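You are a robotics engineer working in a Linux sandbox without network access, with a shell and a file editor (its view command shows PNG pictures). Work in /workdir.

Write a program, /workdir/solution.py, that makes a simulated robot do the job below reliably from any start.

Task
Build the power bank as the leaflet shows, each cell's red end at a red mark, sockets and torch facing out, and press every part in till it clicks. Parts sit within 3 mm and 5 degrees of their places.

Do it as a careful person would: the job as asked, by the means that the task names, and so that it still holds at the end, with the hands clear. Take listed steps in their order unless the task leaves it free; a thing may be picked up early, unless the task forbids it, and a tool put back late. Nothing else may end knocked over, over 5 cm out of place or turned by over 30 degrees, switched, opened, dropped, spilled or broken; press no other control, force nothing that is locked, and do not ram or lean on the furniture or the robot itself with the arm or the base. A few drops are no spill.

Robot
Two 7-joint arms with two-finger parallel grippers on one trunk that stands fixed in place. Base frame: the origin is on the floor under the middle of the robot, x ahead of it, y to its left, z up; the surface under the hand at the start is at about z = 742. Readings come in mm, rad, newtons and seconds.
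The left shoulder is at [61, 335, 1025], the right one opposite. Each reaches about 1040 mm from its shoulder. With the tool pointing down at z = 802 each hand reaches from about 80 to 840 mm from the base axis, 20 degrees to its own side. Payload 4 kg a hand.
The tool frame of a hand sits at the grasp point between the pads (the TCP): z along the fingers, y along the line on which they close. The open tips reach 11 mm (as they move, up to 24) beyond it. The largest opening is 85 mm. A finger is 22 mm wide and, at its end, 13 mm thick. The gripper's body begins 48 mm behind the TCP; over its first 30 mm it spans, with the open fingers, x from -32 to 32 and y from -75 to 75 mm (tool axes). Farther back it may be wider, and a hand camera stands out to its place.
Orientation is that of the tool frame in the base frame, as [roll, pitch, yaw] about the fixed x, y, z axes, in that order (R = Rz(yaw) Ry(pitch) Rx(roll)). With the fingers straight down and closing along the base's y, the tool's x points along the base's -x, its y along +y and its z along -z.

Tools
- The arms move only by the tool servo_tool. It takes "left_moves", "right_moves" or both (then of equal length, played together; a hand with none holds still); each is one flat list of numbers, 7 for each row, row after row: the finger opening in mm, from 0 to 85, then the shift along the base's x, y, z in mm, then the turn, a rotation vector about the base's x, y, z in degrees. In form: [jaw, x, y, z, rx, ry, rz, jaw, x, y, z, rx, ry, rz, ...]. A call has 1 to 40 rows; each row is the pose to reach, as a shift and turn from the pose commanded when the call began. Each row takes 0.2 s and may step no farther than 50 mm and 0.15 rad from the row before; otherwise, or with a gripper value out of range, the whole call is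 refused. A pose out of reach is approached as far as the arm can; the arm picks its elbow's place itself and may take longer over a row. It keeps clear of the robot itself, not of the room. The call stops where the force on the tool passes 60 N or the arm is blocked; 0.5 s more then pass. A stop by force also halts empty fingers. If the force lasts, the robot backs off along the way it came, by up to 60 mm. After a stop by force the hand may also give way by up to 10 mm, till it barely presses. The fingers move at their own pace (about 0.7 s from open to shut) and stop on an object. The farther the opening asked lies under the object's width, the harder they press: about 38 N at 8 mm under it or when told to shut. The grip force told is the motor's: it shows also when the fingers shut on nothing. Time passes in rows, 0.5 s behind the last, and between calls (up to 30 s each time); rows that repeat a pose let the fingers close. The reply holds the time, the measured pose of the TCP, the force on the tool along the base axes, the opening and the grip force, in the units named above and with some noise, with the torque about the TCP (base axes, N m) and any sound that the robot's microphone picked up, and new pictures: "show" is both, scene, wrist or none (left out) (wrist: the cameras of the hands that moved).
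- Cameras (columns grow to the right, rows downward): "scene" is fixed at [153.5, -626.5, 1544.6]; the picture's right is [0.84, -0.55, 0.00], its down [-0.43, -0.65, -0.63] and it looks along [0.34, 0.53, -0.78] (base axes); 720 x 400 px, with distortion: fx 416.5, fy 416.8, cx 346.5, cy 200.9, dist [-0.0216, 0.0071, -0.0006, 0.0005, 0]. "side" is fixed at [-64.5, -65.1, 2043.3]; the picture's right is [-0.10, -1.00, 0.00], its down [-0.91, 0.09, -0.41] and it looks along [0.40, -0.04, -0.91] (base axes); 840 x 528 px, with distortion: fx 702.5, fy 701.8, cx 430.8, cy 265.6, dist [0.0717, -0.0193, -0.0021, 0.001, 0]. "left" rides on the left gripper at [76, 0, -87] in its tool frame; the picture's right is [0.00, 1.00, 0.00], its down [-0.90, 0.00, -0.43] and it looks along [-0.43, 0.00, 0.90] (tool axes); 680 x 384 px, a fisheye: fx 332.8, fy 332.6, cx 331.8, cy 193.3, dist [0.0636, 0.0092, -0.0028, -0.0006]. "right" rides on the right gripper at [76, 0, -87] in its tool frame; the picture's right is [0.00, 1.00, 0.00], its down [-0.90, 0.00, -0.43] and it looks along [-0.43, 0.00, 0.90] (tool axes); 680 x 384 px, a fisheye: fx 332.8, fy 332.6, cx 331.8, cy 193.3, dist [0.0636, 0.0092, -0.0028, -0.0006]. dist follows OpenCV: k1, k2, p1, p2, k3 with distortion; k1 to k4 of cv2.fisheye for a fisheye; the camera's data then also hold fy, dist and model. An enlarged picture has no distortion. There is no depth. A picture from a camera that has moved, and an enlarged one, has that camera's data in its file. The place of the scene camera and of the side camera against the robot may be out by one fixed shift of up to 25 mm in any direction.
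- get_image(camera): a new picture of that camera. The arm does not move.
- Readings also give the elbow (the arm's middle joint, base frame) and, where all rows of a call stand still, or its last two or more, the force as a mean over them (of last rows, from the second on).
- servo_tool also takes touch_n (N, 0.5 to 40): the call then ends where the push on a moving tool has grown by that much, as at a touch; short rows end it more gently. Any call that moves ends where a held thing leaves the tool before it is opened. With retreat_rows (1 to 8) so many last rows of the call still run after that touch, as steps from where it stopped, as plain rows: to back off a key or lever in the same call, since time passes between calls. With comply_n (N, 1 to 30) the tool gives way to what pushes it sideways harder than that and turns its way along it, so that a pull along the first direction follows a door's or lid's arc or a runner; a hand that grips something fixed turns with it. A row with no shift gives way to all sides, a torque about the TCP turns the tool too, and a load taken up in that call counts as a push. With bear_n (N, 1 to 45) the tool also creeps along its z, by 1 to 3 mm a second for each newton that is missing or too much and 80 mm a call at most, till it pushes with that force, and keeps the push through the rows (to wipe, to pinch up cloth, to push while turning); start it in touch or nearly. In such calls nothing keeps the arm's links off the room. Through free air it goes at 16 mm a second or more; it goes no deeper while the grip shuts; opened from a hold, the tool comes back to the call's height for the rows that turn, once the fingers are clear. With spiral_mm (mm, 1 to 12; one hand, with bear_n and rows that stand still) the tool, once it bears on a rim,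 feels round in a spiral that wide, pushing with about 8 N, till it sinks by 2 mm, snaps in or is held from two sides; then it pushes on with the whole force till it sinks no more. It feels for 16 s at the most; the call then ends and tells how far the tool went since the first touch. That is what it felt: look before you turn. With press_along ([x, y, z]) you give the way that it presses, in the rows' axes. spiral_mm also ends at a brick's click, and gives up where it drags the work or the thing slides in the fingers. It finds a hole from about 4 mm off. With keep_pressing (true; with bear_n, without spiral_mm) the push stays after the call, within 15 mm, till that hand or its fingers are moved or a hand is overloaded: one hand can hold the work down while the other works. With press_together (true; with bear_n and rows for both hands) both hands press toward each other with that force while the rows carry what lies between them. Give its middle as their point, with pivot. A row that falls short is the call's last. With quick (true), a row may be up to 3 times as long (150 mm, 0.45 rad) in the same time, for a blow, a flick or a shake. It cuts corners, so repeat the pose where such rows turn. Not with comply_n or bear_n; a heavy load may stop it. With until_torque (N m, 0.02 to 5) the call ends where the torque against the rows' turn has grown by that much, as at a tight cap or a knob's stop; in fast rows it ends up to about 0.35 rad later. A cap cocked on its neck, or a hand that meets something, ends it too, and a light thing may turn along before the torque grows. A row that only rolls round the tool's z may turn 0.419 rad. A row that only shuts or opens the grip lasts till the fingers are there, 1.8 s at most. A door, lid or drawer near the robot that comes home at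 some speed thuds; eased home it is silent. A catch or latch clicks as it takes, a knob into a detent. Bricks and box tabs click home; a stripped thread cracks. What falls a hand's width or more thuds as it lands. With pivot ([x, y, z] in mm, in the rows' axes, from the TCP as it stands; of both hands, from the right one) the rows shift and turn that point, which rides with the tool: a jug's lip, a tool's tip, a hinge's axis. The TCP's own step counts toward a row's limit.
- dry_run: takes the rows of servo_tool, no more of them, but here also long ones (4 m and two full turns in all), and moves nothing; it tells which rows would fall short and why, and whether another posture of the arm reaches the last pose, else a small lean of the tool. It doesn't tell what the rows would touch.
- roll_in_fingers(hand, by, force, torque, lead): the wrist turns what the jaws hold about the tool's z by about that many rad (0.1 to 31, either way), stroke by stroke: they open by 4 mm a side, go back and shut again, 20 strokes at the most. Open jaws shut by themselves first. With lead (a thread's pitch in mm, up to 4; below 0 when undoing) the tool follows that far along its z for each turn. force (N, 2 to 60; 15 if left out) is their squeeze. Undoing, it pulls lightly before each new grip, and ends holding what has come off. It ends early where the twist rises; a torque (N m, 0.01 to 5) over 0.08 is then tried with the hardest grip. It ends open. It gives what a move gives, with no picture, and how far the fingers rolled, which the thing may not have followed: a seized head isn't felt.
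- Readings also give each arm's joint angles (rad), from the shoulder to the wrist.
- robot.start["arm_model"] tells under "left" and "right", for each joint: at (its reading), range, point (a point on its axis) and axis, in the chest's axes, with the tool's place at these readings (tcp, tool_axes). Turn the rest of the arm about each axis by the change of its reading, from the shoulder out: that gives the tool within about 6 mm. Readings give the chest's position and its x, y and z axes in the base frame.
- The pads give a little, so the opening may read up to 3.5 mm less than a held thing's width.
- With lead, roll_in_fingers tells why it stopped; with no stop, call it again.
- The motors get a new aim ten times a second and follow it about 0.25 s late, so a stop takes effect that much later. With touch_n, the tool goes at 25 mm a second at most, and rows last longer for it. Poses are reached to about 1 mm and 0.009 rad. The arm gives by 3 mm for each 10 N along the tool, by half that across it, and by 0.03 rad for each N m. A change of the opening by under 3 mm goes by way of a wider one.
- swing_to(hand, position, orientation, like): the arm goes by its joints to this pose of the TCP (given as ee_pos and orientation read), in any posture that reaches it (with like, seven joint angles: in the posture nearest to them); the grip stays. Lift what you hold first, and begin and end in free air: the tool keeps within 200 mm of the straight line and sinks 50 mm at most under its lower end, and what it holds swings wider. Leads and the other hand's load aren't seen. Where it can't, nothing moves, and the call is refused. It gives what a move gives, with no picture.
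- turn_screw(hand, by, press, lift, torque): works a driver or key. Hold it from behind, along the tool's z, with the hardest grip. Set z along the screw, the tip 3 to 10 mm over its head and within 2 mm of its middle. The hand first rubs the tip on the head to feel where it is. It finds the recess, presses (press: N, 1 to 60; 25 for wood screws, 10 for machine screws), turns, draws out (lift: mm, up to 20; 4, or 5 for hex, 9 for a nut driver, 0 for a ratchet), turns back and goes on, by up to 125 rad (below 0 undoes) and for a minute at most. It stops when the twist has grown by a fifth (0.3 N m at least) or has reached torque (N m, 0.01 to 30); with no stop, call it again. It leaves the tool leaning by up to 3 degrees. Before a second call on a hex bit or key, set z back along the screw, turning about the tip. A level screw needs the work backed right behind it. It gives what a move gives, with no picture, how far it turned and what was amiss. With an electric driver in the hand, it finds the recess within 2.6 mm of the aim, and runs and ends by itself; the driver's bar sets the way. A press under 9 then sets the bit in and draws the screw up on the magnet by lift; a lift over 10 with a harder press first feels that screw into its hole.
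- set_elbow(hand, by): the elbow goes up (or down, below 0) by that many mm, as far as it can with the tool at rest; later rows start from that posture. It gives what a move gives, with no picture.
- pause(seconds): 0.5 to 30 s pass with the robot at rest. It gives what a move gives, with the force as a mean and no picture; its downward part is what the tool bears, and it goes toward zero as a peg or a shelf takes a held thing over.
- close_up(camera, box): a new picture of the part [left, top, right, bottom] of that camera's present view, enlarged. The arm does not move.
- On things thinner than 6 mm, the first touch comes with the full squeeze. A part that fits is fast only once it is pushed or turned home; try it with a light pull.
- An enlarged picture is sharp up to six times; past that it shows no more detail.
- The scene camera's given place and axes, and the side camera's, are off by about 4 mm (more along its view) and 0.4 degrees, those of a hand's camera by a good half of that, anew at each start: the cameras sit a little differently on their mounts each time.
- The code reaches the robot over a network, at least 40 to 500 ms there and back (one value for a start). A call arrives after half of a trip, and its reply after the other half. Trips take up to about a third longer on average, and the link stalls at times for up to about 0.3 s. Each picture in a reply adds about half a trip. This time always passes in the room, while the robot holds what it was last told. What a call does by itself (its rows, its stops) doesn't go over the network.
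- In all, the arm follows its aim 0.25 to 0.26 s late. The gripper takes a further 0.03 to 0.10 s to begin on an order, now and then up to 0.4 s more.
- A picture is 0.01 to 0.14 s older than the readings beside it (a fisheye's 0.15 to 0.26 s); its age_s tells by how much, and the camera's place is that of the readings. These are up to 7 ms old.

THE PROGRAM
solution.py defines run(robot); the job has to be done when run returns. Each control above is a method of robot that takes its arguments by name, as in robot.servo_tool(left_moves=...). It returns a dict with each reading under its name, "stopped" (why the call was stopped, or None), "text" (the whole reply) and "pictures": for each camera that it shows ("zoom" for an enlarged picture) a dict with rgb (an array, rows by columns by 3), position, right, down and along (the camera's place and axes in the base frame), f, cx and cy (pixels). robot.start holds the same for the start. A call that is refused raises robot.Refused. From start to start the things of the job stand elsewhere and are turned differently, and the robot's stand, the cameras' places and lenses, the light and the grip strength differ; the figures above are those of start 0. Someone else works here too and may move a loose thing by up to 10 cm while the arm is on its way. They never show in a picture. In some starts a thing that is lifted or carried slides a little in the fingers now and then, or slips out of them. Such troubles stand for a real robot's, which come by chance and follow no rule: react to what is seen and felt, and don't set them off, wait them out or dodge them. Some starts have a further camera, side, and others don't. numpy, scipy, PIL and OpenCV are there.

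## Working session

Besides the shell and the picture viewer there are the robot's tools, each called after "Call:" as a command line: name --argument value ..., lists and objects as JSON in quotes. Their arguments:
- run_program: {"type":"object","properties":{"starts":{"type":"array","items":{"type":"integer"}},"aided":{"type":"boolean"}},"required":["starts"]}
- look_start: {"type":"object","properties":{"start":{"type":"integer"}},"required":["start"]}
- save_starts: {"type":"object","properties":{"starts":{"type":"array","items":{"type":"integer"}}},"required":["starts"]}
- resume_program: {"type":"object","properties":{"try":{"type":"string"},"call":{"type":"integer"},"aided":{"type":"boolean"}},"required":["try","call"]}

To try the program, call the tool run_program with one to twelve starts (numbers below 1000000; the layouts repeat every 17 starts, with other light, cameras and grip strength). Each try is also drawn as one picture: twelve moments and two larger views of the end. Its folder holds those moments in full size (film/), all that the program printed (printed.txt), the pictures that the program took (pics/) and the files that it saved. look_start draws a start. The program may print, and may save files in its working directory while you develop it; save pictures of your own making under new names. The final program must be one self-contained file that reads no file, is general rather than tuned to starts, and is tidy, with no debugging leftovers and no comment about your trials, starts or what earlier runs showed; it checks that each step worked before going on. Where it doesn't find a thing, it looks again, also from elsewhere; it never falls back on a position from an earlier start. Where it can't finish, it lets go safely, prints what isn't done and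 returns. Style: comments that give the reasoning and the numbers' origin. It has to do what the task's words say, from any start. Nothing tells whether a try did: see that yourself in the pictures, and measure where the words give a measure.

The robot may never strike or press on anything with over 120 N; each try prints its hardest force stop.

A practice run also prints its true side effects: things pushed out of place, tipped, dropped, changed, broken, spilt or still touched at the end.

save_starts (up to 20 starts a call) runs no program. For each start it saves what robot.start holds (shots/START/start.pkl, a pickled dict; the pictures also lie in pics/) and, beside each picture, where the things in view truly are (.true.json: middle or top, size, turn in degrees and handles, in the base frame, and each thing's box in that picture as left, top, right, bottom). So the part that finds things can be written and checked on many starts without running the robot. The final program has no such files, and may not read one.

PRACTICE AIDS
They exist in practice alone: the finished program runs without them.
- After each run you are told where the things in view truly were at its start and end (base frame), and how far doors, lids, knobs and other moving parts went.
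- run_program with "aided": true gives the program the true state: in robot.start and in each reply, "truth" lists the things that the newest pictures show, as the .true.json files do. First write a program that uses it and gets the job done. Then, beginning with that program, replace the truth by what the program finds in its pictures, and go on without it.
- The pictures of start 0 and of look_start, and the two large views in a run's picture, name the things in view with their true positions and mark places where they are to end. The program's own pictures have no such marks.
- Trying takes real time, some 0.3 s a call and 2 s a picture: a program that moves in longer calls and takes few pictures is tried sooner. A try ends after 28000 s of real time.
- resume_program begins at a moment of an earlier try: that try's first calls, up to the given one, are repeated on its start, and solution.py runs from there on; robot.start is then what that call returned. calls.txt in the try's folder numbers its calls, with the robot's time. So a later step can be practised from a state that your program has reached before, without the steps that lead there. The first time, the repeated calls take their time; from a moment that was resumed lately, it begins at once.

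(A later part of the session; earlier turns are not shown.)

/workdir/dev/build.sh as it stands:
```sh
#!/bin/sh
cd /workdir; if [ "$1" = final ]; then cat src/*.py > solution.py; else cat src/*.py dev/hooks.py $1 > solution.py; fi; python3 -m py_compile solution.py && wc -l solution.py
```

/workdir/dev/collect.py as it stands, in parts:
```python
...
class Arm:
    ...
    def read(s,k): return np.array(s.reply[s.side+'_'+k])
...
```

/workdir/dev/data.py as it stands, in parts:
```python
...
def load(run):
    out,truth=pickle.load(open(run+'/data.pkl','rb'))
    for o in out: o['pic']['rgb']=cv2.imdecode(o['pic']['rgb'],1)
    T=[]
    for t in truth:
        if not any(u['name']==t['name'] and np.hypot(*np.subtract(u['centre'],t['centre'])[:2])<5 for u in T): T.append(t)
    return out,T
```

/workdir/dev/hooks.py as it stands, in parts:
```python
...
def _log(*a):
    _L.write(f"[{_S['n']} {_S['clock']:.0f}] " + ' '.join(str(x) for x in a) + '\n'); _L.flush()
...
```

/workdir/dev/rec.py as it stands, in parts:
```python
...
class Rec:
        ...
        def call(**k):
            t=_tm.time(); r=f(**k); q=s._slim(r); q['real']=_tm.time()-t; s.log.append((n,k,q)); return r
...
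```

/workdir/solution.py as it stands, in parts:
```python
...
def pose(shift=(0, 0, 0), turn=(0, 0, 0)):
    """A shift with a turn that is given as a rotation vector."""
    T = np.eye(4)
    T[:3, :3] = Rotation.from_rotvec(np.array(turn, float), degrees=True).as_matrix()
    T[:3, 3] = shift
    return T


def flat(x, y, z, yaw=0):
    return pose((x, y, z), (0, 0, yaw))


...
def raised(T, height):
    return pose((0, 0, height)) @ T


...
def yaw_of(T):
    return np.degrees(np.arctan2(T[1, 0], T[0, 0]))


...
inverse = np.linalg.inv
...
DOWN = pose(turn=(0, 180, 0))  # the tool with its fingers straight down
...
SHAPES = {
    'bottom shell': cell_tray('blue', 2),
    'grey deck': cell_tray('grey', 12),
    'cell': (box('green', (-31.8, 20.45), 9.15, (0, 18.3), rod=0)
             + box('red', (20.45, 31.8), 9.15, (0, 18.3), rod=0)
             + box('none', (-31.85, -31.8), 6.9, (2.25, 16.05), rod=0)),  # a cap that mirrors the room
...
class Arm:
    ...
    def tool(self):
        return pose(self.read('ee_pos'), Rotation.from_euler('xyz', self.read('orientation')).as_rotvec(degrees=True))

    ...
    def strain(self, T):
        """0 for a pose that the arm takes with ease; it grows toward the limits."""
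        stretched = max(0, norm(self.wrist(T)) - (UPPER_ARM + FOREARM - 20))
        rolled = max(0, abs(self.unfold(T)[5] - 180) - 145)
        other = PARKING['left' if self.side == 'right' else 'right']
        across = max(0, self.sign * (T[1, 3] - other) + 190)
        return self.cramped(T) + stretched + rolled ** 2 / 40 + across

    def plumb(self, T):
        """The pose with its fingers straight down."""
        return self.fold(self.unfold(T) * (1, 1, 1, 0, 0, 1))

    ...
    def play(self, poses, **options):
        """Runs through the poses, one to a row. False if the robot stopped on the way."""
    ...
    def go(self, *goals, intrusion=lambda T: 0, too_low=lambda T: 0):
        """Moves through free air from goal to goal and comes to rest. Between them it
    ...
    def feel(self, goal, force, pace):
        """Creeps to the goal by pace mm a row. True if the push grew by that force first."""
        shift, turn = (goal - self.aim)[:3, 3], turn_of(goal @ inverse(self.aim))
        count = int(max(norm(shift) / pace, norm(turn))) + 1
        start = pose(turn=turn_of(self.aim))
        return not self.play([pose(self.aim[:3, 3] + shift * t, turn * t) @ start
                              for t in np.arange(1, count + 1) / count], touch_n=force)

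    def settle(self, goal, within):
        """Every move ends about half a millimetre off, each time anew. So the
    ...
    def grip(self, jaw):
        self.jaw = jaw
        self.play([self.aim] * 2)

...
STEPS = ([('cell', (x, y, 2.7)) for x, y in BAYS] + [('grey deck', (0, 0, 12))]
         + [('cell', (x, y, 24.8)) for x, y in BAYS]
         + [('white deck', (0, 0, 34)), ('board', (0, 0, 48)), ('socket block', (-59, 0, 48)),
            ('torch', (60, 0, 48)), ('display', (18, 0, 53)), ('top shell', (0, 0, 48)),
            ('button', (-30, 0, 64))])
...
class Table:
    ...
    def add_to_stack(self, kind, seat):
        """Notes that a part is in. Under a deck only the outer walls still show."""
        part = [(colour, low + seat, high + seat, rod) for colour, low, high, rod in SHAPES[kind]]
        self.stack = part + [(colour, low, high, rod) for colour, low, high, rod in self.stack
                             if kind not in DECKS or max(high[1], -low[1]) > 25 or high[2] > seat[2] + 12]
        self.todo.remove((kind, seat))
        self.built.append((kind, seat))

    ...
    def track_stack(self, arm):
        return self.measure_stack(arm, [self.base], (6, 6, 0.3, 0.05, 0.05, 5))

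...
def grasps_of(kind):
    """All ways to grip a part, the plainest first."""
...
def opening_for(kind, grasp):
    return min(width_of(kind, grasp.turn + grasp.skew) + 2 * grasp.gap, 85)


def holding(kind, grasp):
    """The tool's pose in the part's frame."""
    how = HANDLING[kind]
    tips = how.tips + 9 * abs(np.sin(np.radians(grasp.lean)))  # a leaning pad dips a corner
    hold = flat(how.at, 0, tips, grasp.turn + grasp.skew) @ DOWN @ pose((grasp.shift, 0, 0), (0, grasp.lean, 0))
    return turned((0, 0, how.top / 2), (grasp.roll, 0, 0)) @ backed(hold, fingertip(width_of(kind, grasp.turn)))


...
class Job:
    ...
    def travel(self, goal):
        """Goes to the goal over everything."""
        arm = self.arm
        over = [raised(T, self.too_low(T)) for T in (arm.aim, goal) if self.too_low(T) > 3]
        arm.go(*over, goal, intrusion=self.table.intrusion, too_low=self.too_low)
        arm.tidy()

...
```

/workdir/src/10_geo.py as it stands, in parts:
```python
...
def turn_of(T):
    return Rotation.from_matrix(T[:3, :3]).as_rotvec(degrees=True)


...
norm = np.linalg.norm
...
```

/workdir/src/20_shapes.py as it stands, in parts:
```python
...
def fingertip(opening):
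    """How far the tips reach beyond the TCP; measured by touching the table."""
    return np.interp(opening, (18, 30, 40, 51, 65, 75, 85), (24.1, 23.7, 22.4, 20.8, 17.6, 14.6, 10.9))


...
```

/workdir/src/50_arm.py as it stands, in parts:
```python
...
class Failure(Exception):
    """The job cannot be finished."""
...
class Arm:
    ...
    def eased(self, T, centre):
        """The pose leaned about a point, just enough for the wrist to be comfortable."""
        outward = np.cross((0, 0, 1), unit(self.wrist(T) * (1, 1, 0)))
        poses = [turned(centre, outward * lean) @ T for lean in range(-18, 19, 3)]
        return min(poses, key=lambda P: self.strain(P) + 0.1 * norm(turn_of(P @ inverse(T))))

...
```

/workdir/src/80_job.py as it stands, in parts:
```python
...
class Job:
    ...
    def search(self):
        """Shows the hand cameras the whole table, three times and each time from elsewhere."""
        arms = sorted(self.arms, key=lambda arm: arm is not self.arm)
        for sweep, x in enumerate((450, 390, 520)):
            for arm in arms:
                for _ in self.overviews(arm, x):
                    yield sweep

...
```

```bash
cd /workdir && awk -F'[][ ]' '$2>=545 && $2<=640' runs/022_start185/trace.txt | cut -c1-170; grep -h -B14 -A2 "HEARD.*pop" runs/017_start121/trace.txt | head -5; awk -F'[][ ]' '$2>=440 && $2<=484' runs/017_start121/trace.txt | cut -c1-170
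```

```text
[547 940]    fit stack m0.90 e0.97 [451.52   6.87 740.47] y91.8 t0.0 d [-0.37 -0.24 -1.23] [ 0.    0.   -0.01] pic [547]
[549 942]    fit socket block m0.99 e1.00 [376.75   5.5  777.34] y91.5 t0.5 d [ 0.01  0.88 -1.08] [ 0.43 -0.   -0.06] pic [549]
[549 942]   seated [453.6  -52.1  818.96] y1.8 t0.4 load [-0.49 -0.01 29.26] y-89.9 t0.4
[549 942] place
[549 942]    to [453.6  -52.1  840.96] y1.8 t0.4 risk [0.  0.  0.1 0.1 0.4 0.7 1.  1.  1.  1. ]
[552 948]    fit stack m0.89 e0.94 [451.58   6.69 740.67] y91.7 t0.0 d [-0.18 -0.05 -1.03] [ 0.02  0.01 -0.02] pic [552]
[554 950]    fit socket block m0.97 e0.99 [452.58 -51.4  810.9 ] y91.5 t0.4 d [-0.    0.34 -0.44] [ 0.33  0.   -0.03] pic [554]
[554 950]   seated [453.81 -52.28 819.41] y1.8 t0.8 load [-0.83 -0.   29.7 ] y-89.9 t0.8
[555 952]    feel 5 free tool-goal [-0.51  0.58 -0.31] z 828.1 F [-0.2  0.8 -0.4]
[558 955]    settle 0.7 n 3 [-0.11  0.28  0.09] [ 0.01  0.36 -0.29]
[559 957]    feel 2 free tool-goal [0.29 0.38 0.39] z 821.8 F [-0.2  0.  -0.2]
[569 969]    settle 0.35 n 10 [ 0.09 -0.32 -0.11] [ 0.01  0.36 -0.23]
[569 969] let_go
[570 970]    grip 25 24.9 F [-0.1  1.  -0.3]
[571 971] secure
[571 971] press_home
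[572 973]    settle 1 n 0 [-0.38  0.39  0.1 ] [ 0.09 -0.11 -0.03]
[573 978]    feel 4 touch tool-goal [-0.58  0.39  6.  ] z 824.8 F [-0.1 -0.3 -0.3]
[574 981]    HEARD pop
[574 981]    feel 7 touch tool-goal [-0.58  0.19  6.3 ] z 823.6 F [ 0.5  0.1 -0.2]
[575 983]    HEARD snap, snap
[575 983]    feel 11 touch tool-goal [-0.08 -0.81  8.2 ] z 823.5 F [0.6 0.4 1.2]
[576 985]   left -1.2999999999999545
[580 989]    fit stack m0.87 e0.92 [451.86   6.29 740.79] y91.9 t0.0 d [-0.41 -0.27 -0.91] [0.03 0.01 0.15] pic [580]
[580 989] ===== torch (60, 0, 48) try 0 fast 12 12
[580 989] pick
[580 989]   plan left [  0. 270.   0.   6.   0.   0.   0.   0.] [ 474.2  -179.22  741.36] y170.8 t0.2 ov 0.0 tool [  0.  -0. 132.]
[583 996]    fit torch m1.00 e1.00 [ 474.67 -179.4   741.06] y170.8 t0.5 d [-0.49  0.11 -0.31] [-0.3  -0.04  0.02] pic [583]
[583 996]   plan left [  0. 270.   0.   6.   0.   0.   0.   0.] [ 474.67 -179.4   741.06] y170.8 t0.5 ov 0.0 tool [  0.  -0. 132.]
[585 1001]    feel 5 free tool-goal [ 0.3   0.48 -0.45] z 797.2 F [ 0.4 -0.6 -0.6]
[585 1001]    settle 1.2 n 0 [ 0.3   0.48 -0.45] [ 0.21  0.05 -0.23]
[588 1003]    fit torch m1.00 e1.00 [ 474.81 -178.99  740.8 ] y170.8 t0.5 d [-0.07 -0.43 -0.26] [-0.05 -0.02  0.02] pic [588]
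[588 1003]    fit torch m0.99 e0.99 [ 474.69 -179.34  740.84] y170.8 t0.7 d [0.06 0.37 0.04] [-0.19 -0.08 -0.01] pic [588, 583]
[588 1003]    settle 1 n 0 [ 0.13  0.47 -0.13] [-0.17 -0.05 -0.24]
[589 1006]    feel 4 free tool-goal [-0.28  0.41 -0.43] z 769.0 F [-0.9  0.7 -1. ]
[590 1007]    grip 0 16.0 F [-0.5  0.6  0.3]
[591 1009] carry
[591 1009]    to [524.23   8.68 807.16] y-178.1 t0.0 risk [0.  0.  0.  0.  0.  0.1 0.1 0.  0.  0. ]
[594 1021]    tidy 1 [ 15.  55. -39.  78.  37.  60. 118.] [ 30.  48.  -9.  79.   9.  53. 137.] [ 392.  248. 1269.]
[596 1022]    fit stack m0.87 e0.92 [451.37   6.44 740.53] y91.8 t0.0 d [ 0.17  0.48 -1.17] [ 0.    0.   -0.06] pic [596]
[598 1023]    fit torch m0.75 e0.76 [525.09   9.11 776.58] y92.1 t2.7 d [-0.07 -1.18 -1.66] [ 2.97 -0.    0.07] pic [598]
[598 1023]   seated [447.15  66.41 819.74] y-178.2 t3.0 load [-0.74 -0.07 30.12] y89.9 t3.0
[598 1023] place
[598 1023]    to [447.15  66.41 841.74] y-178.2 t3.0 risk [0.  0.  0.1 0.4 0.5 0.8 1.  1.  1.  1. ]
[601 1029]    fit stack m0.80 e0.87 [451.58   6.72 740.77] y91.9 t0.0 d [ 0.26 -0.21 -0.93] [-0.04 -0.    0.09] pic [601]
[603 1031]    fit torch m0.60 e0.60 [449.1   66.98 811.54] y92.1 t1.1 d [-0.03  0.37  0.28] [-0.95  0.    0.03] pic [603]
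[603 1031]    fit torch m0.24 e0.35 [456.92  67.23 812.36] y92.1 t0.5 d [-0.05 -2.47  0.82] [ 0.59 -0.01  0.02] pic [603]
[603 1031]    fit torch m0.57 e0.57 [448.12  66.91 812.55] y92.0 t0.7 d [-0.06 -3.65  1.55] [-0.53 -0.02 -0.06] pic [603]
[603 1031]    fit torch m0.60 e0.60 [451.11  67.15 809.4 ] y92.0 t2.6 d [ 0.07 -1.44  2.13] [-2.48  0.01 -0.01] pic [603]
[603 1031]    fit torch m0.51 e0.52 [450.28  67.06 810.79] y91.8 t11.8 d [ 0.02  1.42 -0.68] [ 0.37  0.01 -0.28] pic [603]
[603 1031]    fit torch m0.48 e0.48 [448.46  66.94 812.41] y92.3 t10.9 d [-0.05 -0.84  1.4 ] [-0.99 -0.01  0.21] pic [603]
[603 1031]   seated [448.12  66.74 819.49] y-178.2 t2.0 load [-0.39 -0.1  29.83] y89.9 t2.0
[604 1033]    feel 5 free tool-goal [ 0.18 -0.24 -0.29] z 828.2 F [ 0.7 -0.4 -0.2]
[604 1033]    settle 0.7 n 0 [ 0.18 -0.24 -0.29] [-0.19 -0.51  0.21]
[605 1034]    feel 2 free tool-goal [-0.12  0.06 -0.49] z 821.0 F [-0.7  0.2  0.1]
[605 1034]    settle 0.35 n 0 [-0.12  0.06 -0.49] [-0.19 -0.51  0.21]
[605 1034] let_go
[606 1036]    grip 23 23.0 F [ 0.7  0.2 -0.1]
[607 1037] secure
[607 1037] press_home
[608 1039]    settle 1 n 0 [0.33 0.52 0.6 ] [-0.02 -0.4   0.  ]
[609 1044]    HEARD snap
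[609 1044]    feel 4 touch tool-goal [-0.07  0.32  4.9 ] z 824.7 F [ 0.4 -0.1  0.7]
[610 1046]   left -1.099999999999909
[613 1048]    fit stack m0.84 e0.90 [451.31   6.63 740.63] y91.9 t0.0 d [-0.08  0.27 -1.07] [-0.05  0.    0.01] pic [613]
[613 1048] ===== display (18, 0, 53) try 0 fast 13 13
[613 1048] pick
[613 1048]   plan left [  0. 180.   0.   6.   0.   0.   0.   0.] [ 311.07 -226.39  741.03] y158.4 t0.4 ov 0.0 tool [-0. -0. 44.]
[617 1055]    fit display m1.00 e1.00 [ 311.45 -226.24  740.43] y158.3 t0.5 d [-0.3  -0.29 -0.61] [ 0.02  0.17 -0.12] pic [617]
[617 1055]   plan left [  0. 180.   0.   6.   0.   0.   0.   0.] [ 311.45 -226.24  740.43] y158.3 t0.5 ov 0.0 tool [-0. -0. 44.]
[619 1060]    feel 5 free tool-goal [ 0.7  -0.23 -0.23] z 795.2 F [0.2 0.2 0. ]
[619 1060]    settle 1.2 n 0 [ 0.7  -0.23 -0.23] [ 0.26  0.44 -0.17]
[622 1062]    fit display m0.97 e0.97 [ 311.76 -226.42  741.1 ] y158.3 t0.4 d [-0.35  0.05  0.68] [-0.06 -0.24  0.05] pic [622]
[622 1062]    fit display m0.99 e0.99 [ 311.39 -226.26  741.58] y158.3 t0.4 d [ 0.39 -0.01  0.48] [ 0.04 -0.07 -0.01] pic [622, 617]
[622 1062]    settle 1 n 0 [ 0.29  0.01 -1.19] [ 0.13  0.16 -0.22]
[623 1064]    feel 4 free tool-goal [ 0.05  0.09 -0.39] z 768.2 F [-0.1  0.7  0.7]
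[624 1066]    grip 0 20.6 F [ 0.1 -0.8 -0.6]
[625 1067] carry
[625 1067]    to [377.6  -35.88 805.32] y91.9 t0.0 risk [0.6 0.3 0.2 0.1 0.  0.  0.  0.  0.  0. ]
[628 1085]    tidy 1 [ 82.  52.  56.  99. -50.  58. -99.] [  54.   40.    8.   97.   -8.   43. -134.] [ 114.    2. 1282.]
[631 1087]    fit stack m0.78 e0.83 [451.42   6.86 740.56] y91.9 t0.0 d [ 0.23 -0.11 -1.14] [-0.03  0.   -0.02] pic [631]
[633 1089]    fit display m0.84 e0.85 [377.39 -36.03 778.19] y91.9 t0.7 d [0.29 0.04 0.21] [-0.01 -0.63  0.06] pic [633]
[633 1089]   seated [450.86  25.03 821.11] y91.9 t0.6 load [ 0.12 -0.04 26.41] y-0.1 t0.6
[633 1089] place
[633 1089]    to [450.86  25.03 843.11] y91.9 t0.6 risk [0.  0.1 0.2 0.4 0.7 0.9 1.  1.  1.  1. ]
[636 1095]    fit stack m0.73 e0.88 [451.59   6.87 740.82] y91.8 t0.0 d [-0.   -0.17 -0.88] [-0.    0.01 -0.13] pic [636]
[638 1096]    fit display m0.92 e0.92 [450.66  25.1  816.01] y91.9 t0.2 d [0.07 0.   0.12] [-0.01  0.04  0.  ] pic [638]
[638 1096]   seated [451.08  24.95 820.99] y91.7 t0.6 load [ 0.18 -0.05 26.29] y-0.1 t0.6
[639 1098]    feel 5 free tool-goal [0.02 0.05 0.11] z 830.1 F [-0.9  0.9 -0.4]
[639 1098]    settle 0.7 n 0 [0.02 0.05 0.11] [ 0.18 -0.04  0.07]
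[640 1100]    feel 2 free tool-goal [ 0.12 -0.15 -0.79] z 822.2 F [ 0.1 -0.4 -0.4]
[467 860]    settle 0.7 n 0 [0.49 0.08 0.04] [ 0.07 -0.01  0.12]
[468 861]    feel 3 free tool-goal [-0.41  0.48 -0.36] z 818.1 F [ 0.6 -0.1  0.3]
[473 868]    settle 0.5 n 5 [0.39 0.08 0.04] [ 0.07 -0.01  0.12]
[474 871]    HEARD snap
[474 871]    feel 6 touch tool-goal [-0.61  0.58  5.64] z 812.1 F [-0.6  0.4  0.3]
[440 814]    feel 2 touch tool-goal [-0.34  0.37  3.4 ] z 763.5 F [ 0.4  0.4 -0.4]
[441 816]    grip 0 16.0 F [-2.   2.7  9.5]
[442 818]    grip 48 48.1 F [-0.1 -0.6  0.5]
[442 818] TROUBLE in pick the fingers did not close on the board
[442 818] recover
[448 825]    fit board m0.96 [ 600.04 -196.08  740.4 ] y50.3 t0.3 d [ 0.52 -0.31 -0.9 ] [ 0.06 -0.28  0.26] pic [447]
[448 825]    fit board m0.52 [ 600.02 -196.1   740.51] y-129.8 t0.3 d [-0.49  0.3  -0.79] [-0.03  0.32  0.23] pic [447]
[448 825] pick
[448 825]   plan 0.0 right [(0, 0), ('right', 0)]  open 48 [ 600.04 -196.08  740.4 ] y50.3 t0.3 tool [ 0.25 -0.13 35.95]
[450 835]    tidy 1 [  34.   47.   38.   80.  -31.   63. -120.] [  26.   44.   22.   80.  -18.   59. -130.] [ 321. -161. 1305.]
[454 838]    fit board m0.92 [ 598.94 -195.    741.  ] y50.2 t0.2 d [0.14 1.54 0.6 ] [ 0.02  0.46 -0.08] pic [453]
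[457 842]    fit board m0.91 [ 599.04 -194.83  741.23] y50.1 t0.3 d [0.19 0.04 0.23] [-0.08  0.15 -0.06] pic [456]
[457 842]    fit board m0.92 [ 598.89 -195.03  741.45] y50.1 t0.4 d [-0.25 -0.02  0.22] [0.04 0.11 0.03] pic [456, 453]
[457 842]    settle 1.2 n 0 [-0.27 -0.65  0.73] [ 0.39  0.04 -0.27]
[458 845]    feel 3 free tool-goal [-0.55 -0.42 -0.07] z 769.3 F [-0.2  0.1 -0.1]
[459 847]    feel 2 touch tool-goal [-0.1  -0.47  3.13] z 763.5 F [0.4 0.9 0.1]
[460 849]    grip 0 35.9 F [-0.4 -0.2  4.3]
[461 850] carry
[464 856]    fit stack m0.88 [359.84 -66.44 740.97] y90.1 t0.0 d [-0.1   0.07 -0.33] [-0.   -0.01 -0.01] pic [463]
[466 858]    fit board m0.86 [358.24 -45.97 833.94] y92.2 t0.1 d [ 0.31  1.27 -0.52] [-0.04 -0.19  1.74] pic [465]
[466 858] place
[467 860]    settle 0.7 n 0 [0.49 0.08 0.04] [ 0.07 -0.01  0.12]
[468 861]    feel 3 free tool-goal [-0.41  0.48 -0.36] z 818.1 F [ 0.6 -0.1  0.3]
[473 868]    settle 0.5 n 5 [0.39 0.08 0.04] [ 0.07 -0.01  0.12]
[474 871]    HEARD snap
[474 871]    feel 6 touch tool-goal [-0.61  0.58  5.64] z 812.1 F [-0.6  0.4  0.3]
[474 871] let_go
[475 872]    grip 43 43.3 F [-0.1  0.3 -0.9]
[476 874] verify
[479 876]    fit stack m0.99 [359.95 -66.45 740.72] y90.2 t0.0 d [-0.01 -0.11 -0.58] [-0.    0.01  0.08] pic [478]
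[479 876]    fit board m0.95 [359.96 -66.03 788.18] y90.2 t0.4 d [ 0.41 -0.01 -0.54] [-0.07  0.34  0.04] pic [478]
[479 876] ===== socket block (-59, 0, 48) due 0
[479 876] pick
[479 876]   plan 39.8 right [(90, 4), ('right', 0)]  open 24 [404.41 -76.53 740.65] y17.4 t0.4 tool [-0.13  0.34 71.1 ]
[482 880]    fit socket block m1.00 [402.8  -75.4  740.52] y17.3 t0.3 d [-1.19  1.56 -0.13] [-0.02 -0.09 -0.13] pic [481]
[483 882]    HEARD pop
[483 882] TROUBLE in go the right arm did not reach its goal
[483 882] recover
[484 884]    HEARD snap
```

Call:
save_starts --starts '[181,185]'

```text
shots/181: start.pkl, pics/000_scene.true.json, pics/000_right.true.json, pics/000_left.true.json, pics/000_side.true.json
shots/185: start.pkl, pics/000_scene.true.json, pics/000_right.true.json, pics/000_left.true.json, pics/000_side.true.json
```

```bash
cd /workdir && ls dev shots | head -80; grep -n "mount\|level" runs/022_start181/trace.txt | tail -4 | cut -c1-200; python3 - <<'E'
import json,glob
f=sorted(glob.glob('shots/*/pics/*side*.true.json'))[0]
print(open(f).read()[:900])
import pickle
log=pickle.load(open('runs/022_start181/log.pkl','rb'))[0]
for i in (613,614,615,619,729,730): print(i,log[i-1][2].get('heard'),log[i-1][2].get('stopped'),log[i-1][2].keys())
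E
```

```text
dev:
ba.py
build.sh
cellfit.py
cellfit2.py
collect.py
colours.py
data.py
depth.py
dims.py
drops.py
eval2.py
evalc.py
evalfit.py
exp2.py
exp_slip.py
explib.py
geo.py
hooks.py
inhand.py
lib.py
main2.py
main3.py
main4.py
main5.py
main6.py
mont.py
old
presses.py
rec.py
rolls.py
show.py
slips.py
slips2.py
still.py
sub.py
surv.py
tcal.py
tplan.py
troute.py

shots:
0
1
10
11
12
13
14
15
16
181
185
2
3
4
5
6
7
8
9
60:[92 200] mount left [ 73.95  -1.69 -80.55] [391.77  17.91 741.7 ] y158.7 t0.2
63:[96 207] mount left [ 73.66  -1.74 -80.39] [391.91  18.05 741.7 ] y158.8 t0.2
66:[101 217] mount left [ 73.55  -1.85 -80.51] [391.87  18.05 741.7 ] y158.8 t0.2
68:[105 224] mount left [ 73.62  -1.6  -80.58] [391.91  18.03 741.7 ] y158.8 t0.2
{"time_s": 0.0, "things": [{"name": "blue bottom shell", "centre": [385.0, -175.0, 751.0], "size": [148.0, 51.0, 18.0], "yaw": -150.0, "tilt": 0, "foot_top_z": [742.0, 760.0], "box": [436, 285, 503, 360]}, {"name": "green cell", "centre": [398.0, 325.0, 749.0], "size": [65.0, 18.0, 18.0], "yaw": -3.0, "tilt": 177, "foot_top_z": [740.0, 759.0], "box": [201, 322, 214, 358]}, {"name": "green cell", "centre": [467.0, 191.0, 755.0], "size": [65.0, 18.0, 18.0], "yaw": 77.0, "tilt": 87, "foot_top_z": [746.0, 765.0], "box": [261, 292, 295, 305]}, {"name": "green cell", "centre": [522.0, 180.0, 758.0], "size": [65.0, 18.0, 18.0], "yaw": 148.0, "tilt": 0, "foot_top_z": [749.0, 767.0], "box": [271, 257, 295, 287]}, {"name": "green cell", "centre": [629.0, 131.0, 751.0], "size": [65.0, 18.0, 18.0], "yaw": -113.0, "tilt": 0, "foot_top_z": [742.0, 760.0], "box": [291, 215, 323, 232]}, {"name": "grey c
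613 None stopped in row 22 (right hand): the force on the tool changed by as much as was asked; the commanded pose now lies on the row's line, as far along as the tool got dict_keys(['stopped', 'clock', 'left_ee_pos', 'left_orientation', 'left_force', 'left_moment', 'left_opening', 'left_gripper_force', 'left_joint angles', 'left_elbow', 'right_ee_pos', 'right_orientation', 'right_force', 'right_moment', 'right_opening', 'right_gripper_force', 'right_joint angles', 'right_elbow', "right joints allow a turn about the tool's z of", 'chest position', 'chest axes', 'stopped in row 22 (right hand)'])
614 snap stopped in row 7 (right hand): the force on the tool changed by as much as was asked; the commanded pose now lies on the row's line, as far along as the tool got dict_keys(['stopped', 'clock', 'left_ee_pos', 'left_orientation', 'left_force', 'left_moment', 'left_opening', 'left_gripper_force', 'left_joint angles', 'left_elbow', 'right_ee_pos', 'right_orientation', 'right_force', 'right_moment', 'right_opening', 'right_gripper_force', 'right_joint angles', 'right_elbow', "right joints allow a turn about the tool's z of", 'chest position', 'chest axes', 'heard', 'stopped in row 7 (right hand)'])
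615 pop None dict_keys(['stopped', 'clock', 'left_ee_pos', 'left_orientation', 'left_force', 'left_mean force', 'left_moment', 'left_opening', 'left_gripper_force', 'left_joint angles', 'left_elbow', 'right_ee_pos', 'right_orientation', 'right_force', 'right_mean force', 'right_moment', 'right_opening', 'right_gripper_force', 'right_joint angles', 'right_elbow', "right joints allow a turn about the tool's z of", 'chest position', 'chest axes', 'heard'])
619 pop stopped in row 9 (right hand): the force on the tool changed by as much as was asked; the commanded pose now lies on the row's line, as far along as the tool got dict_keys(['stopped', 'clock', 'left_ee_pos', 'left_orientation', 'left_force', 'left_moment', 'left_opening', 'left_gripper_force', 'left_joint angles', 'left_elbow', 'right_ee_pos', 'right_orientation', 'right_force', 'right_moment', 'right_opening', 'right_gripper_force', 'right_joint angles', 'right_elbow', "right joints allow a turn about the tool's z of", 'chest position', 'chest axes', 'heard', 'stopped in row 9 (right hand)'])
729 snap, snap None dict_keys(['stopped', 'clock', 'left_ee_pos', 'left_orientation', 'left_force', 'left_mean force', 'left_moment', 'left_opening', 'left_gripper_force', 'left_joint angles', 'left_elbow', 'right_ee_pos', 'right_orientation', 'right_force', 'right_mean force', 'right_moment', 'right_opening', 'right_gripper_force', 'right_joint angles', 'right_elbow', "left joints allow a turn about the tool's z of", 'chest position', 'chest axes', 'heard'])
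730 pop None dict_keys(['stopped', 'clock', 'left_ee_pos', 'left_orientation', 'left_force', 'left_mean force', 'left_moment', 'left_opening', 'left_gripper_force', 'left_joint angles', 'left_elbow', 'right_ee_pos', 'right_orientation', 'right_force', 'right_mean force', 'right_moment', 'right_opening', 'right_gripper_force', 'right_joint angles', 'right_elbow', "left joints allow a turn about the tool's z of", 'chest position', 'chest axes', 'heard'])
```

```bash
cd /workdir && cat > dev/resume.py <<'E'

# ---- resumed experiments
def revive(robot, run, start, count, base):
    st = _pk.load(open(f'/workdir/shots/{start}/start.pkl', 'rb')); now = dict(robot.start)
    robot.start = st; job = Job(robot)
    F = _pk.load(open(f'/workdir/runs/{run}/log.pkl', 'rb'))
    for arm in job.arms:
        arm.reply = now; arm.aim = arm.tool; arm.jaw = float(np.clip(arm.read('opening'), 0, 85))
        for f in F[1]:
            d, place, hid, gain = f['pics'][0]
            if F[0][d['call'] - 1][1].get('camera') == arm.side: arm.mount = inverse(hid[0][1]) @ place; arm.gain = gain
    t = job.table; t.level = 741.7; t.base = flat(*base[:2], t.level, base[2]); t.back = 690; t.left = 300
    for s in STEPS[:count]: t.add_to_stack(*s)
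    return job
E
cat > dev/exp3.py <<'E'
def _run(robot):
    job = revive(robot, '022_start181', 181, 13, (400.3, 28, 159)); arm, t = job.arm, job.table
    arm.jaw = 60
    def track():
        job.travel(arm.plumb(flat(*t.base[:2, 3], 900, yaw_of(arm.aim @ DOWN)) @ DOWN)); t.track_stack(arm)
    track()
    spots = iter([(470, -120), (520, -120), (560, -60), (330, -140), (400, -130)])
    for kind, seat in [STEPS[11], STEPS[12], STEPS[10], STEPS[9]]:
        _log('#####', kind); print('#####', kind)
        g = min([g for g in grasps_of(kind) if g.effort == 0], key=lambda g: arm.strain(t.base @ pose(seat) @ holding(kind, g)))
        goal = t.base @ pose(seat) @ holding(kind, g); arm.jaw = opening_for(kind, g)
        job.travel(raised(goal, 30)); arm.settle(raised(goal, 30), 0.6); arm.feel(goal, 4, 3); arm.settle(goal, 0.5)
        arm.grip(0); print('grip', arm.reply.get('heard'), arm.read('opening'))
        for k in range(6):
            arm.play([raised(arm.aim, 1.5)] * 3); print('  up', k, arm.reply.get('heard'), arm.read('force'), round(arm.tool[2, 3] - goal[2, 3], 1))
        arm.go(raised(arm.aim, 30)); print('  ', arm.reply.get('heard'))
        p = arm.aim.copy(); p[:2, 3] = next(spots); arm.go(p); arm.feel(raised(p, -110), 3, 4); arm.grip(arm.jaw + opening_for(kind, g)); arm.go(raised(arm.aim, 100))
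        t.built.remove((kind, seat)); keep = list(t.built); t.built, t.todo, t.stack = [], list(STEPS), SHAPES['bottom shell']
        for s in keep: t.add_to_stack(*s)
        arm.jaw = 60; track()
E
cat src/*.py dev/hooks.py dev/resume.py dev/exp3.py > solution.py && python3 -m py_compile solution.py; grep "stock" runs/022_start181/trace.txt | cut -c1-700
```

```text
[131 258] stock 666.0 [('grey deck', 510, -10, 742), ('white deck', 619, -117, 741), ('board', 370, -116, 741), ('cell', 343, 163, 745), ('cell', 473, 176, 743), ('cell', 415, 190, 745), ('socket block', 656, 49, 741), ('torch', 376, -287, 741), ('button', 336, -259, 742), ('top shell', 458, -283, 741), ('display', 354, -428, 741), ('cell', 585, 123, 740), ('cell', 627, 149, 739), ('cell', 496, 274, 746), ('cell', 429, 267, 744), ('cell', 355, 315, 744)]
```

Call:
resume_program --try "022_start181" --call 620

```text
start 181: the program ran to its end; ended at 1398 s after 87 calls; force stops 0; side effects: none; picture: runs/024_start181/film.png
truly, at the start (base frame, mm): blue bottom shell middle [392.0, 18.0, 751.0], turned 159.0 degrees; green cell middle [354.0, 315.0, 755.0], turned -15.0 degrees; green cell middle [428.0, 267.0, 755.0], turned 87.0 degrees; green cell middle [496.0, 274.0, 757.0], turned 120.0 degrees; green cell middle [625.0, 149.0, 751.0], turned -154.0 degrees; grey cell deck middle [510.0, -10.0, 756.0], turned -90.0 degrees; green cell middle [343.0, 163.0, 755.0], turned -133.0 degrees; green cell middle [415.0, 188.0, 758.0], turned -110.0 degrees; green cell middle [474.0, 175.0, 755.0], turned -93.0 degrees; green cell middle [585.0, 123.0, 751.0], turned 110.0 degrees; white board deck middle [620.0, -117.0, 751.0], turned 96.0 degrees; green charger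 board middle [370.0, -116.0, 747.0], turned -90.0 degrees; black socket block middle [656.0, 49.0, 747.0], turned 63.0 degrees; yellow torch middle [376.0, -287.0, 748.0], turned 86.0 degrees; charge display middle [353.0, -427.0, 745.0], turned -68.0 degrees; blue top shell middle [458.0, -283.0, 752.0], turned 68.0 degrees
truly, at the end (base frame, mm): blue bottom shell middle [398.0, 22.0, 751.0], turned 160.0 degrees; green cell middle [368.0, 44.0, 780.0], turned 160.0 degrees; green cell middle [368.0, 44.0, 754.0], turned 160.0 degrees; green cell middle [435.0, 20.0, 783.0], turned 159.0 degrees; green cell middle [625.0, 151.0, 751.0], turned -152.0 degrees; grey cell deck middle [398.0, 22.0, 768.0], turned 161.0 degrees; green cell middle [435.0, 20.0, 754.0], turned 161.0 degrees; green cell middle [428.0, -1.0, 754.0], turned 160.0 degrees; green cell middle [361.0, 23.0, 754.0], turned 161.0 degrees; green cell middle [597.0, 64.0, 751.0], turned 108.0 degrees; white board deck middle [384.0, -51.0, 751.0], turned 173.0 degrees; green charger board middle [370.0, -115.0, 747.0], turned -91.0 degrees; black socket block middle [656.0, 49.0, 747.0], turned 63.0 degrees; yellow torch middle [376.0, -287.0, 748.0], turned 86.0 degrees; charge display middle [353.0, -427.0, 745.0], turned -68.0 degrees; blue top shell middle [458.0, -283.0, 752.0], turned 68.0 degrees
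##### socket block
grip None 0.0
  up 0 None [-0.2  0.1 -0.9] 1.6
  up 1 None [-1.  -0.1 -0.4] 3.6
  up 2 None [-0.4 -0.5 -0.3] 4.6
  up 3 None [ 0.6  1.3 -0.7] 5.5
  up 4 None [-0.7  0.3  0.6] 7.5
  up 5 None [ 0.4  0.5 -0.1] 9.4
   None
##### torch
grip None 0.0
  up 0 None [-0.6 -0.4  1. ] -0.8
  up 1 None [-1.1  0.   1.2] 0.1
  up 2 None [ 1.   0.5 -1.2] 1.4
  up 3 None [ 0.2  0.1 -0.6] 2.7
  up 4 None [ 0.  -0.9 -0.4] 4.6
  up 5 None [ 0.2 -0.4 -0.3] 6.5
   None
##### board
grip None 0.0
  up 0 None [-0.1 -0.2 -0.3] 1.7
  up 1 None [-0.4  0.  -0.4] 2.8
  up 2 None [-0.3  0.   0.6] 3.6
  up 3 None [-0.6  0.2  0.6] 5.6
  up 4 None [ 0.1 -0.1  0.4] 6.6
  up 5 None [-0.5 -0.6  0.5] 8.7
   None
##### white deck
grip None 0.0
  up 0 None [ 0.1  0.8 12.4] 9.4
  up 1 None [ 0.6  1.3 10.2] 9.7
  up 2 None [0.1 1.5 7.7] 9.7
  up 3 None [-0.4  2.   6.2] 9.7
  up 4 None [0.2 0.  1.5] 10.3
  up 5 None [-0.2  0.5 -0.3] 11.3
   None
```

```bash
cd /workdir && python3 - <<'E'
import glob,re,collections
S=collections.defaultdict(list)
for f in sorted(glob.glob('runs/0*/trace.txt')):
    if f.startswith('runs/024'): continue
    kind=None;cur=None
    for l in open(f):
        m=re.search(r'===== ([a-z ]+) \(',l)
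        if m: kind=m.group(1)
        if l.strip().endswith('press_home'): cur=[f[5:17]];S[kind].append(cur)
        elif cur is not None:
            if 'HEARD' in l: cur.append(l.split('HEARD')[1].strip())
            elif 'feel' in l: cur.append((l.split('feel')[1].split()[0],float(l.split(' z ')[1].split()[0])))
            elif 'settle' in l or 'tidy' in l or ' go ' in l: pass
            else: cur=None
for k,v in S.items():
    print(k,len(v),collections.Counter(tuple(x[0] if isinstance(x,tuple) else x for x in c[1:]) for c in v))
for k in('socket block','torch','display'):
    for c in S[k]:
        if len(c)>3: print(k,c)
E
```

```text
cell 290 Counter({('snap', '9'): 237, ('9', 'snap', '15'): 32, ('9', '15', 'snap', '22'): 21})
socket block 25 Counter({('snap', '4'): 21, ('4', 'snap', '7'): 3, ('4', 'pop', '7', 'snap, snap', '11'): 1})
torch 35 Counter({('snap', '4'): 23, ('7', '11', '16'): 3, ('9', '15', '22'): 3, ('4', '7', '11'): 2, ('4', 'snap', '7'): 2, ('4', 'snap', '7', 'pop'): 1, ('4', '7', 'pop', '11'): 1})
display 23 Counter({('snap', '4'): 23})
button 23 Counter({('snap', '11'): 17, ('4', '7', 'snap', '11'): 6})
socket block ['016_start0/t', ('4', 824.7), 'snap', ('7', 823.5)]
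socket block ['017_start130', ('4', 824.6), 'snap', ('7', 823.6)]
socket block ['022_start179', ('4', 824.5), 'snap', ('7', 823.6)]
socket block ['022_start185', ('4', 824.8), 'pop', ('7', 823.6), 'snap, snap', ('11', 823.5)]
torch ['022_start181', ('4', 825.6), 'snap', ('7', 824.6), 'pop']
torch ['022_start181', ('4', 823.5), ('7', 823.5), 'pop', ('11', 823.4)]
torch ['022_start181', ('7', 823.5), ('11', 823.5), ('16', 823.5)]
torch ['022_start181', ('9', 823.3), ('15', 823.4), ('22', 823.5)]
torch ['022_start181', ('4', 823.5), ('7', 823.4), ('11', 823.6)]
torch ['022_start181', ('7', 823.7), ('11', 823.6), ('16', 823.5)]
torch ['022_start181', ('9', 823.5), ('15', 823.2), ('22', 823.7)]
torch ['022_start181', ('4', 823.7), ('7', 823.6), ('11', 823.6)]
torch ['022_start181', ('7', 823.4), ('11', 823.4), ('16', 823.5)]
torch ['022_start181', ('9', 823.5), ('15', 823.5), ('22', 823.2)]
torch ['022_start182', ('4', 825.7), 'snap', ('7', 824.5)]
torch ['022_start184', ('4', 825.8), 'snap', ('7', 824.7)]
```

```bash
cd /workdir && cat > dev/exp4.py <<'E'

# ---- experiment: what pops when the ends are pressed, and what mends it
def _say(*a): print(*a); _log('###', *a)
def _heard(job, f):
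    n = len(job.arm.robot.log); r = f()
    return [x[2]['heard'] for x in job.arm.robot.log[n:] if x[2].get('heard')], r
def _poke(job, x, top, force, turn=0, jaw=0):
    arm = job.arm; spot = job.table.base @ pose((x, 0, top + fingertip(jaw)))
    goal = min((spot @ flat(0, 0, 0, turn + t) @ DOWN for t in (0, 180)), key=lambda T: arm.strain(T) + 0.1 * norm(turn_of(T @ inverse(arm.aim))))
    arm.jaw = jaw; job.travel(raised(goal, 14)); arm.feel(raised(goal, 3), 3, 3)
    arm.feel(raised(goal, -4 - force / 2), force, pace=0.8); left = round(arm.tool[2, 3] - goal[2, 3], 1); arm.go(raised(arm.aim, 12)); return left
def _squeeze(job, tips, lift=0, x=0, turn=0, width=51):
    arm = job.arm; spot = job.table.base @ pose((x, 0, tips + fingertip(width)))
    goal = min((spot @ flat(0, 0, 0, turn + t) @ DOWN for t in (0, 180)), key=lambda T: arm.strain(T) + 0.1 * norm(turn_of(T @ inverse(arm.aim))))
    arm.jaw = width + 12; job.travel(raised(goal, 45)); arm.feel(goal, 4, 3); arm.settle(goal, 0.5); arm.grip(0); out = [arm.reply.get('heard'), float(arm.read('opening'))]
    for k in range(lift):
        arm.play([raised(arm.aim, 1.5)] * 3); out.append((arm.reply.get('heard'), round(float(arm.read('force')[2]), 1)))
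    if lift: arm.feel(raised(goal, -3), 3, 1.5); out.append(arm.reply.get('heard'))
    arm.grip(width + 12); arm.go(raised(arm.aim, 45)); return out
def _track(job):
    arm, t = job.arm, job.table; arm.jaw = 60
    v = raised(arm.aim @ pose((-20, 0, 0)), 900 - arm.aim[2, 3]); arm.go(arm.eased(v, v[:3, 3])); t.track_stack(arm)
def _stress(job, full):
    t = job.table; n = len(t.built); events = 0
    ends = [(60, 60 if full else 48, 90), (-59, 59 if full else 48, 90)]
    for force in (7, 9, 11, 14, 18, 23):
        for i, (x, top, turn) in enumerate(ends):
            h = _heard(job, lambda: _poke(job, x, top, force, turn)); 
            if h[0]: _say(n, 'poke', x, force, h)
            if job.fastened >= n: continue
            events += 1; _track(job)
            mends = [('wait', lambda: job.arm.call('pause', seconds=4)), ('same', lambda: _poke(job, x, top, 4, turn)), ('other', lambda: _poke(job, *ends[1 - i][:2], 4, turn)),
                     ('middle', lambda: _poke(job, -16, 59 if full else 48, 12)), ('squeeze white', lambda: _squeeze(job, 38)), ('middle', lambda: _poke(job, -16, 59 if full else 48, 12)),
                     ('squeeze all', lambda: _squeeze(job, 24)), ('middle', lambda: _poke(job, -16, 59 if full else 48, 20))]
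            if events % 3 == 0: mends = []
            for name, f in mends:
                _say('   ', name, _heard(job, f))
                if job.fastened >= n: break
            else:
                _say('    lift white', _squeeze(job, 38, lift=5)); _say('    middle', _heard(job, lambda: _poke(job, -16, 59 if full else 48, 12)), 'fast', job.fastened)
                if job.fastened < n: raise Failure('not mended')
            _track(job)
        _track(job)
    _say(n, 'stress done, events', events)
_inst = Job.install
def _install(self, attempt):
    n = len(self.table.built); _inst(self, attempt); m = len(self.table.built)
    if m > n and m in (10, 13): _stress(self, m == 13)
    if m == 13: raise Failure('experiment over')
Job.install = _install
E
dev/build.sh dev/exp4.py
```

```text
1704 solution.py
```

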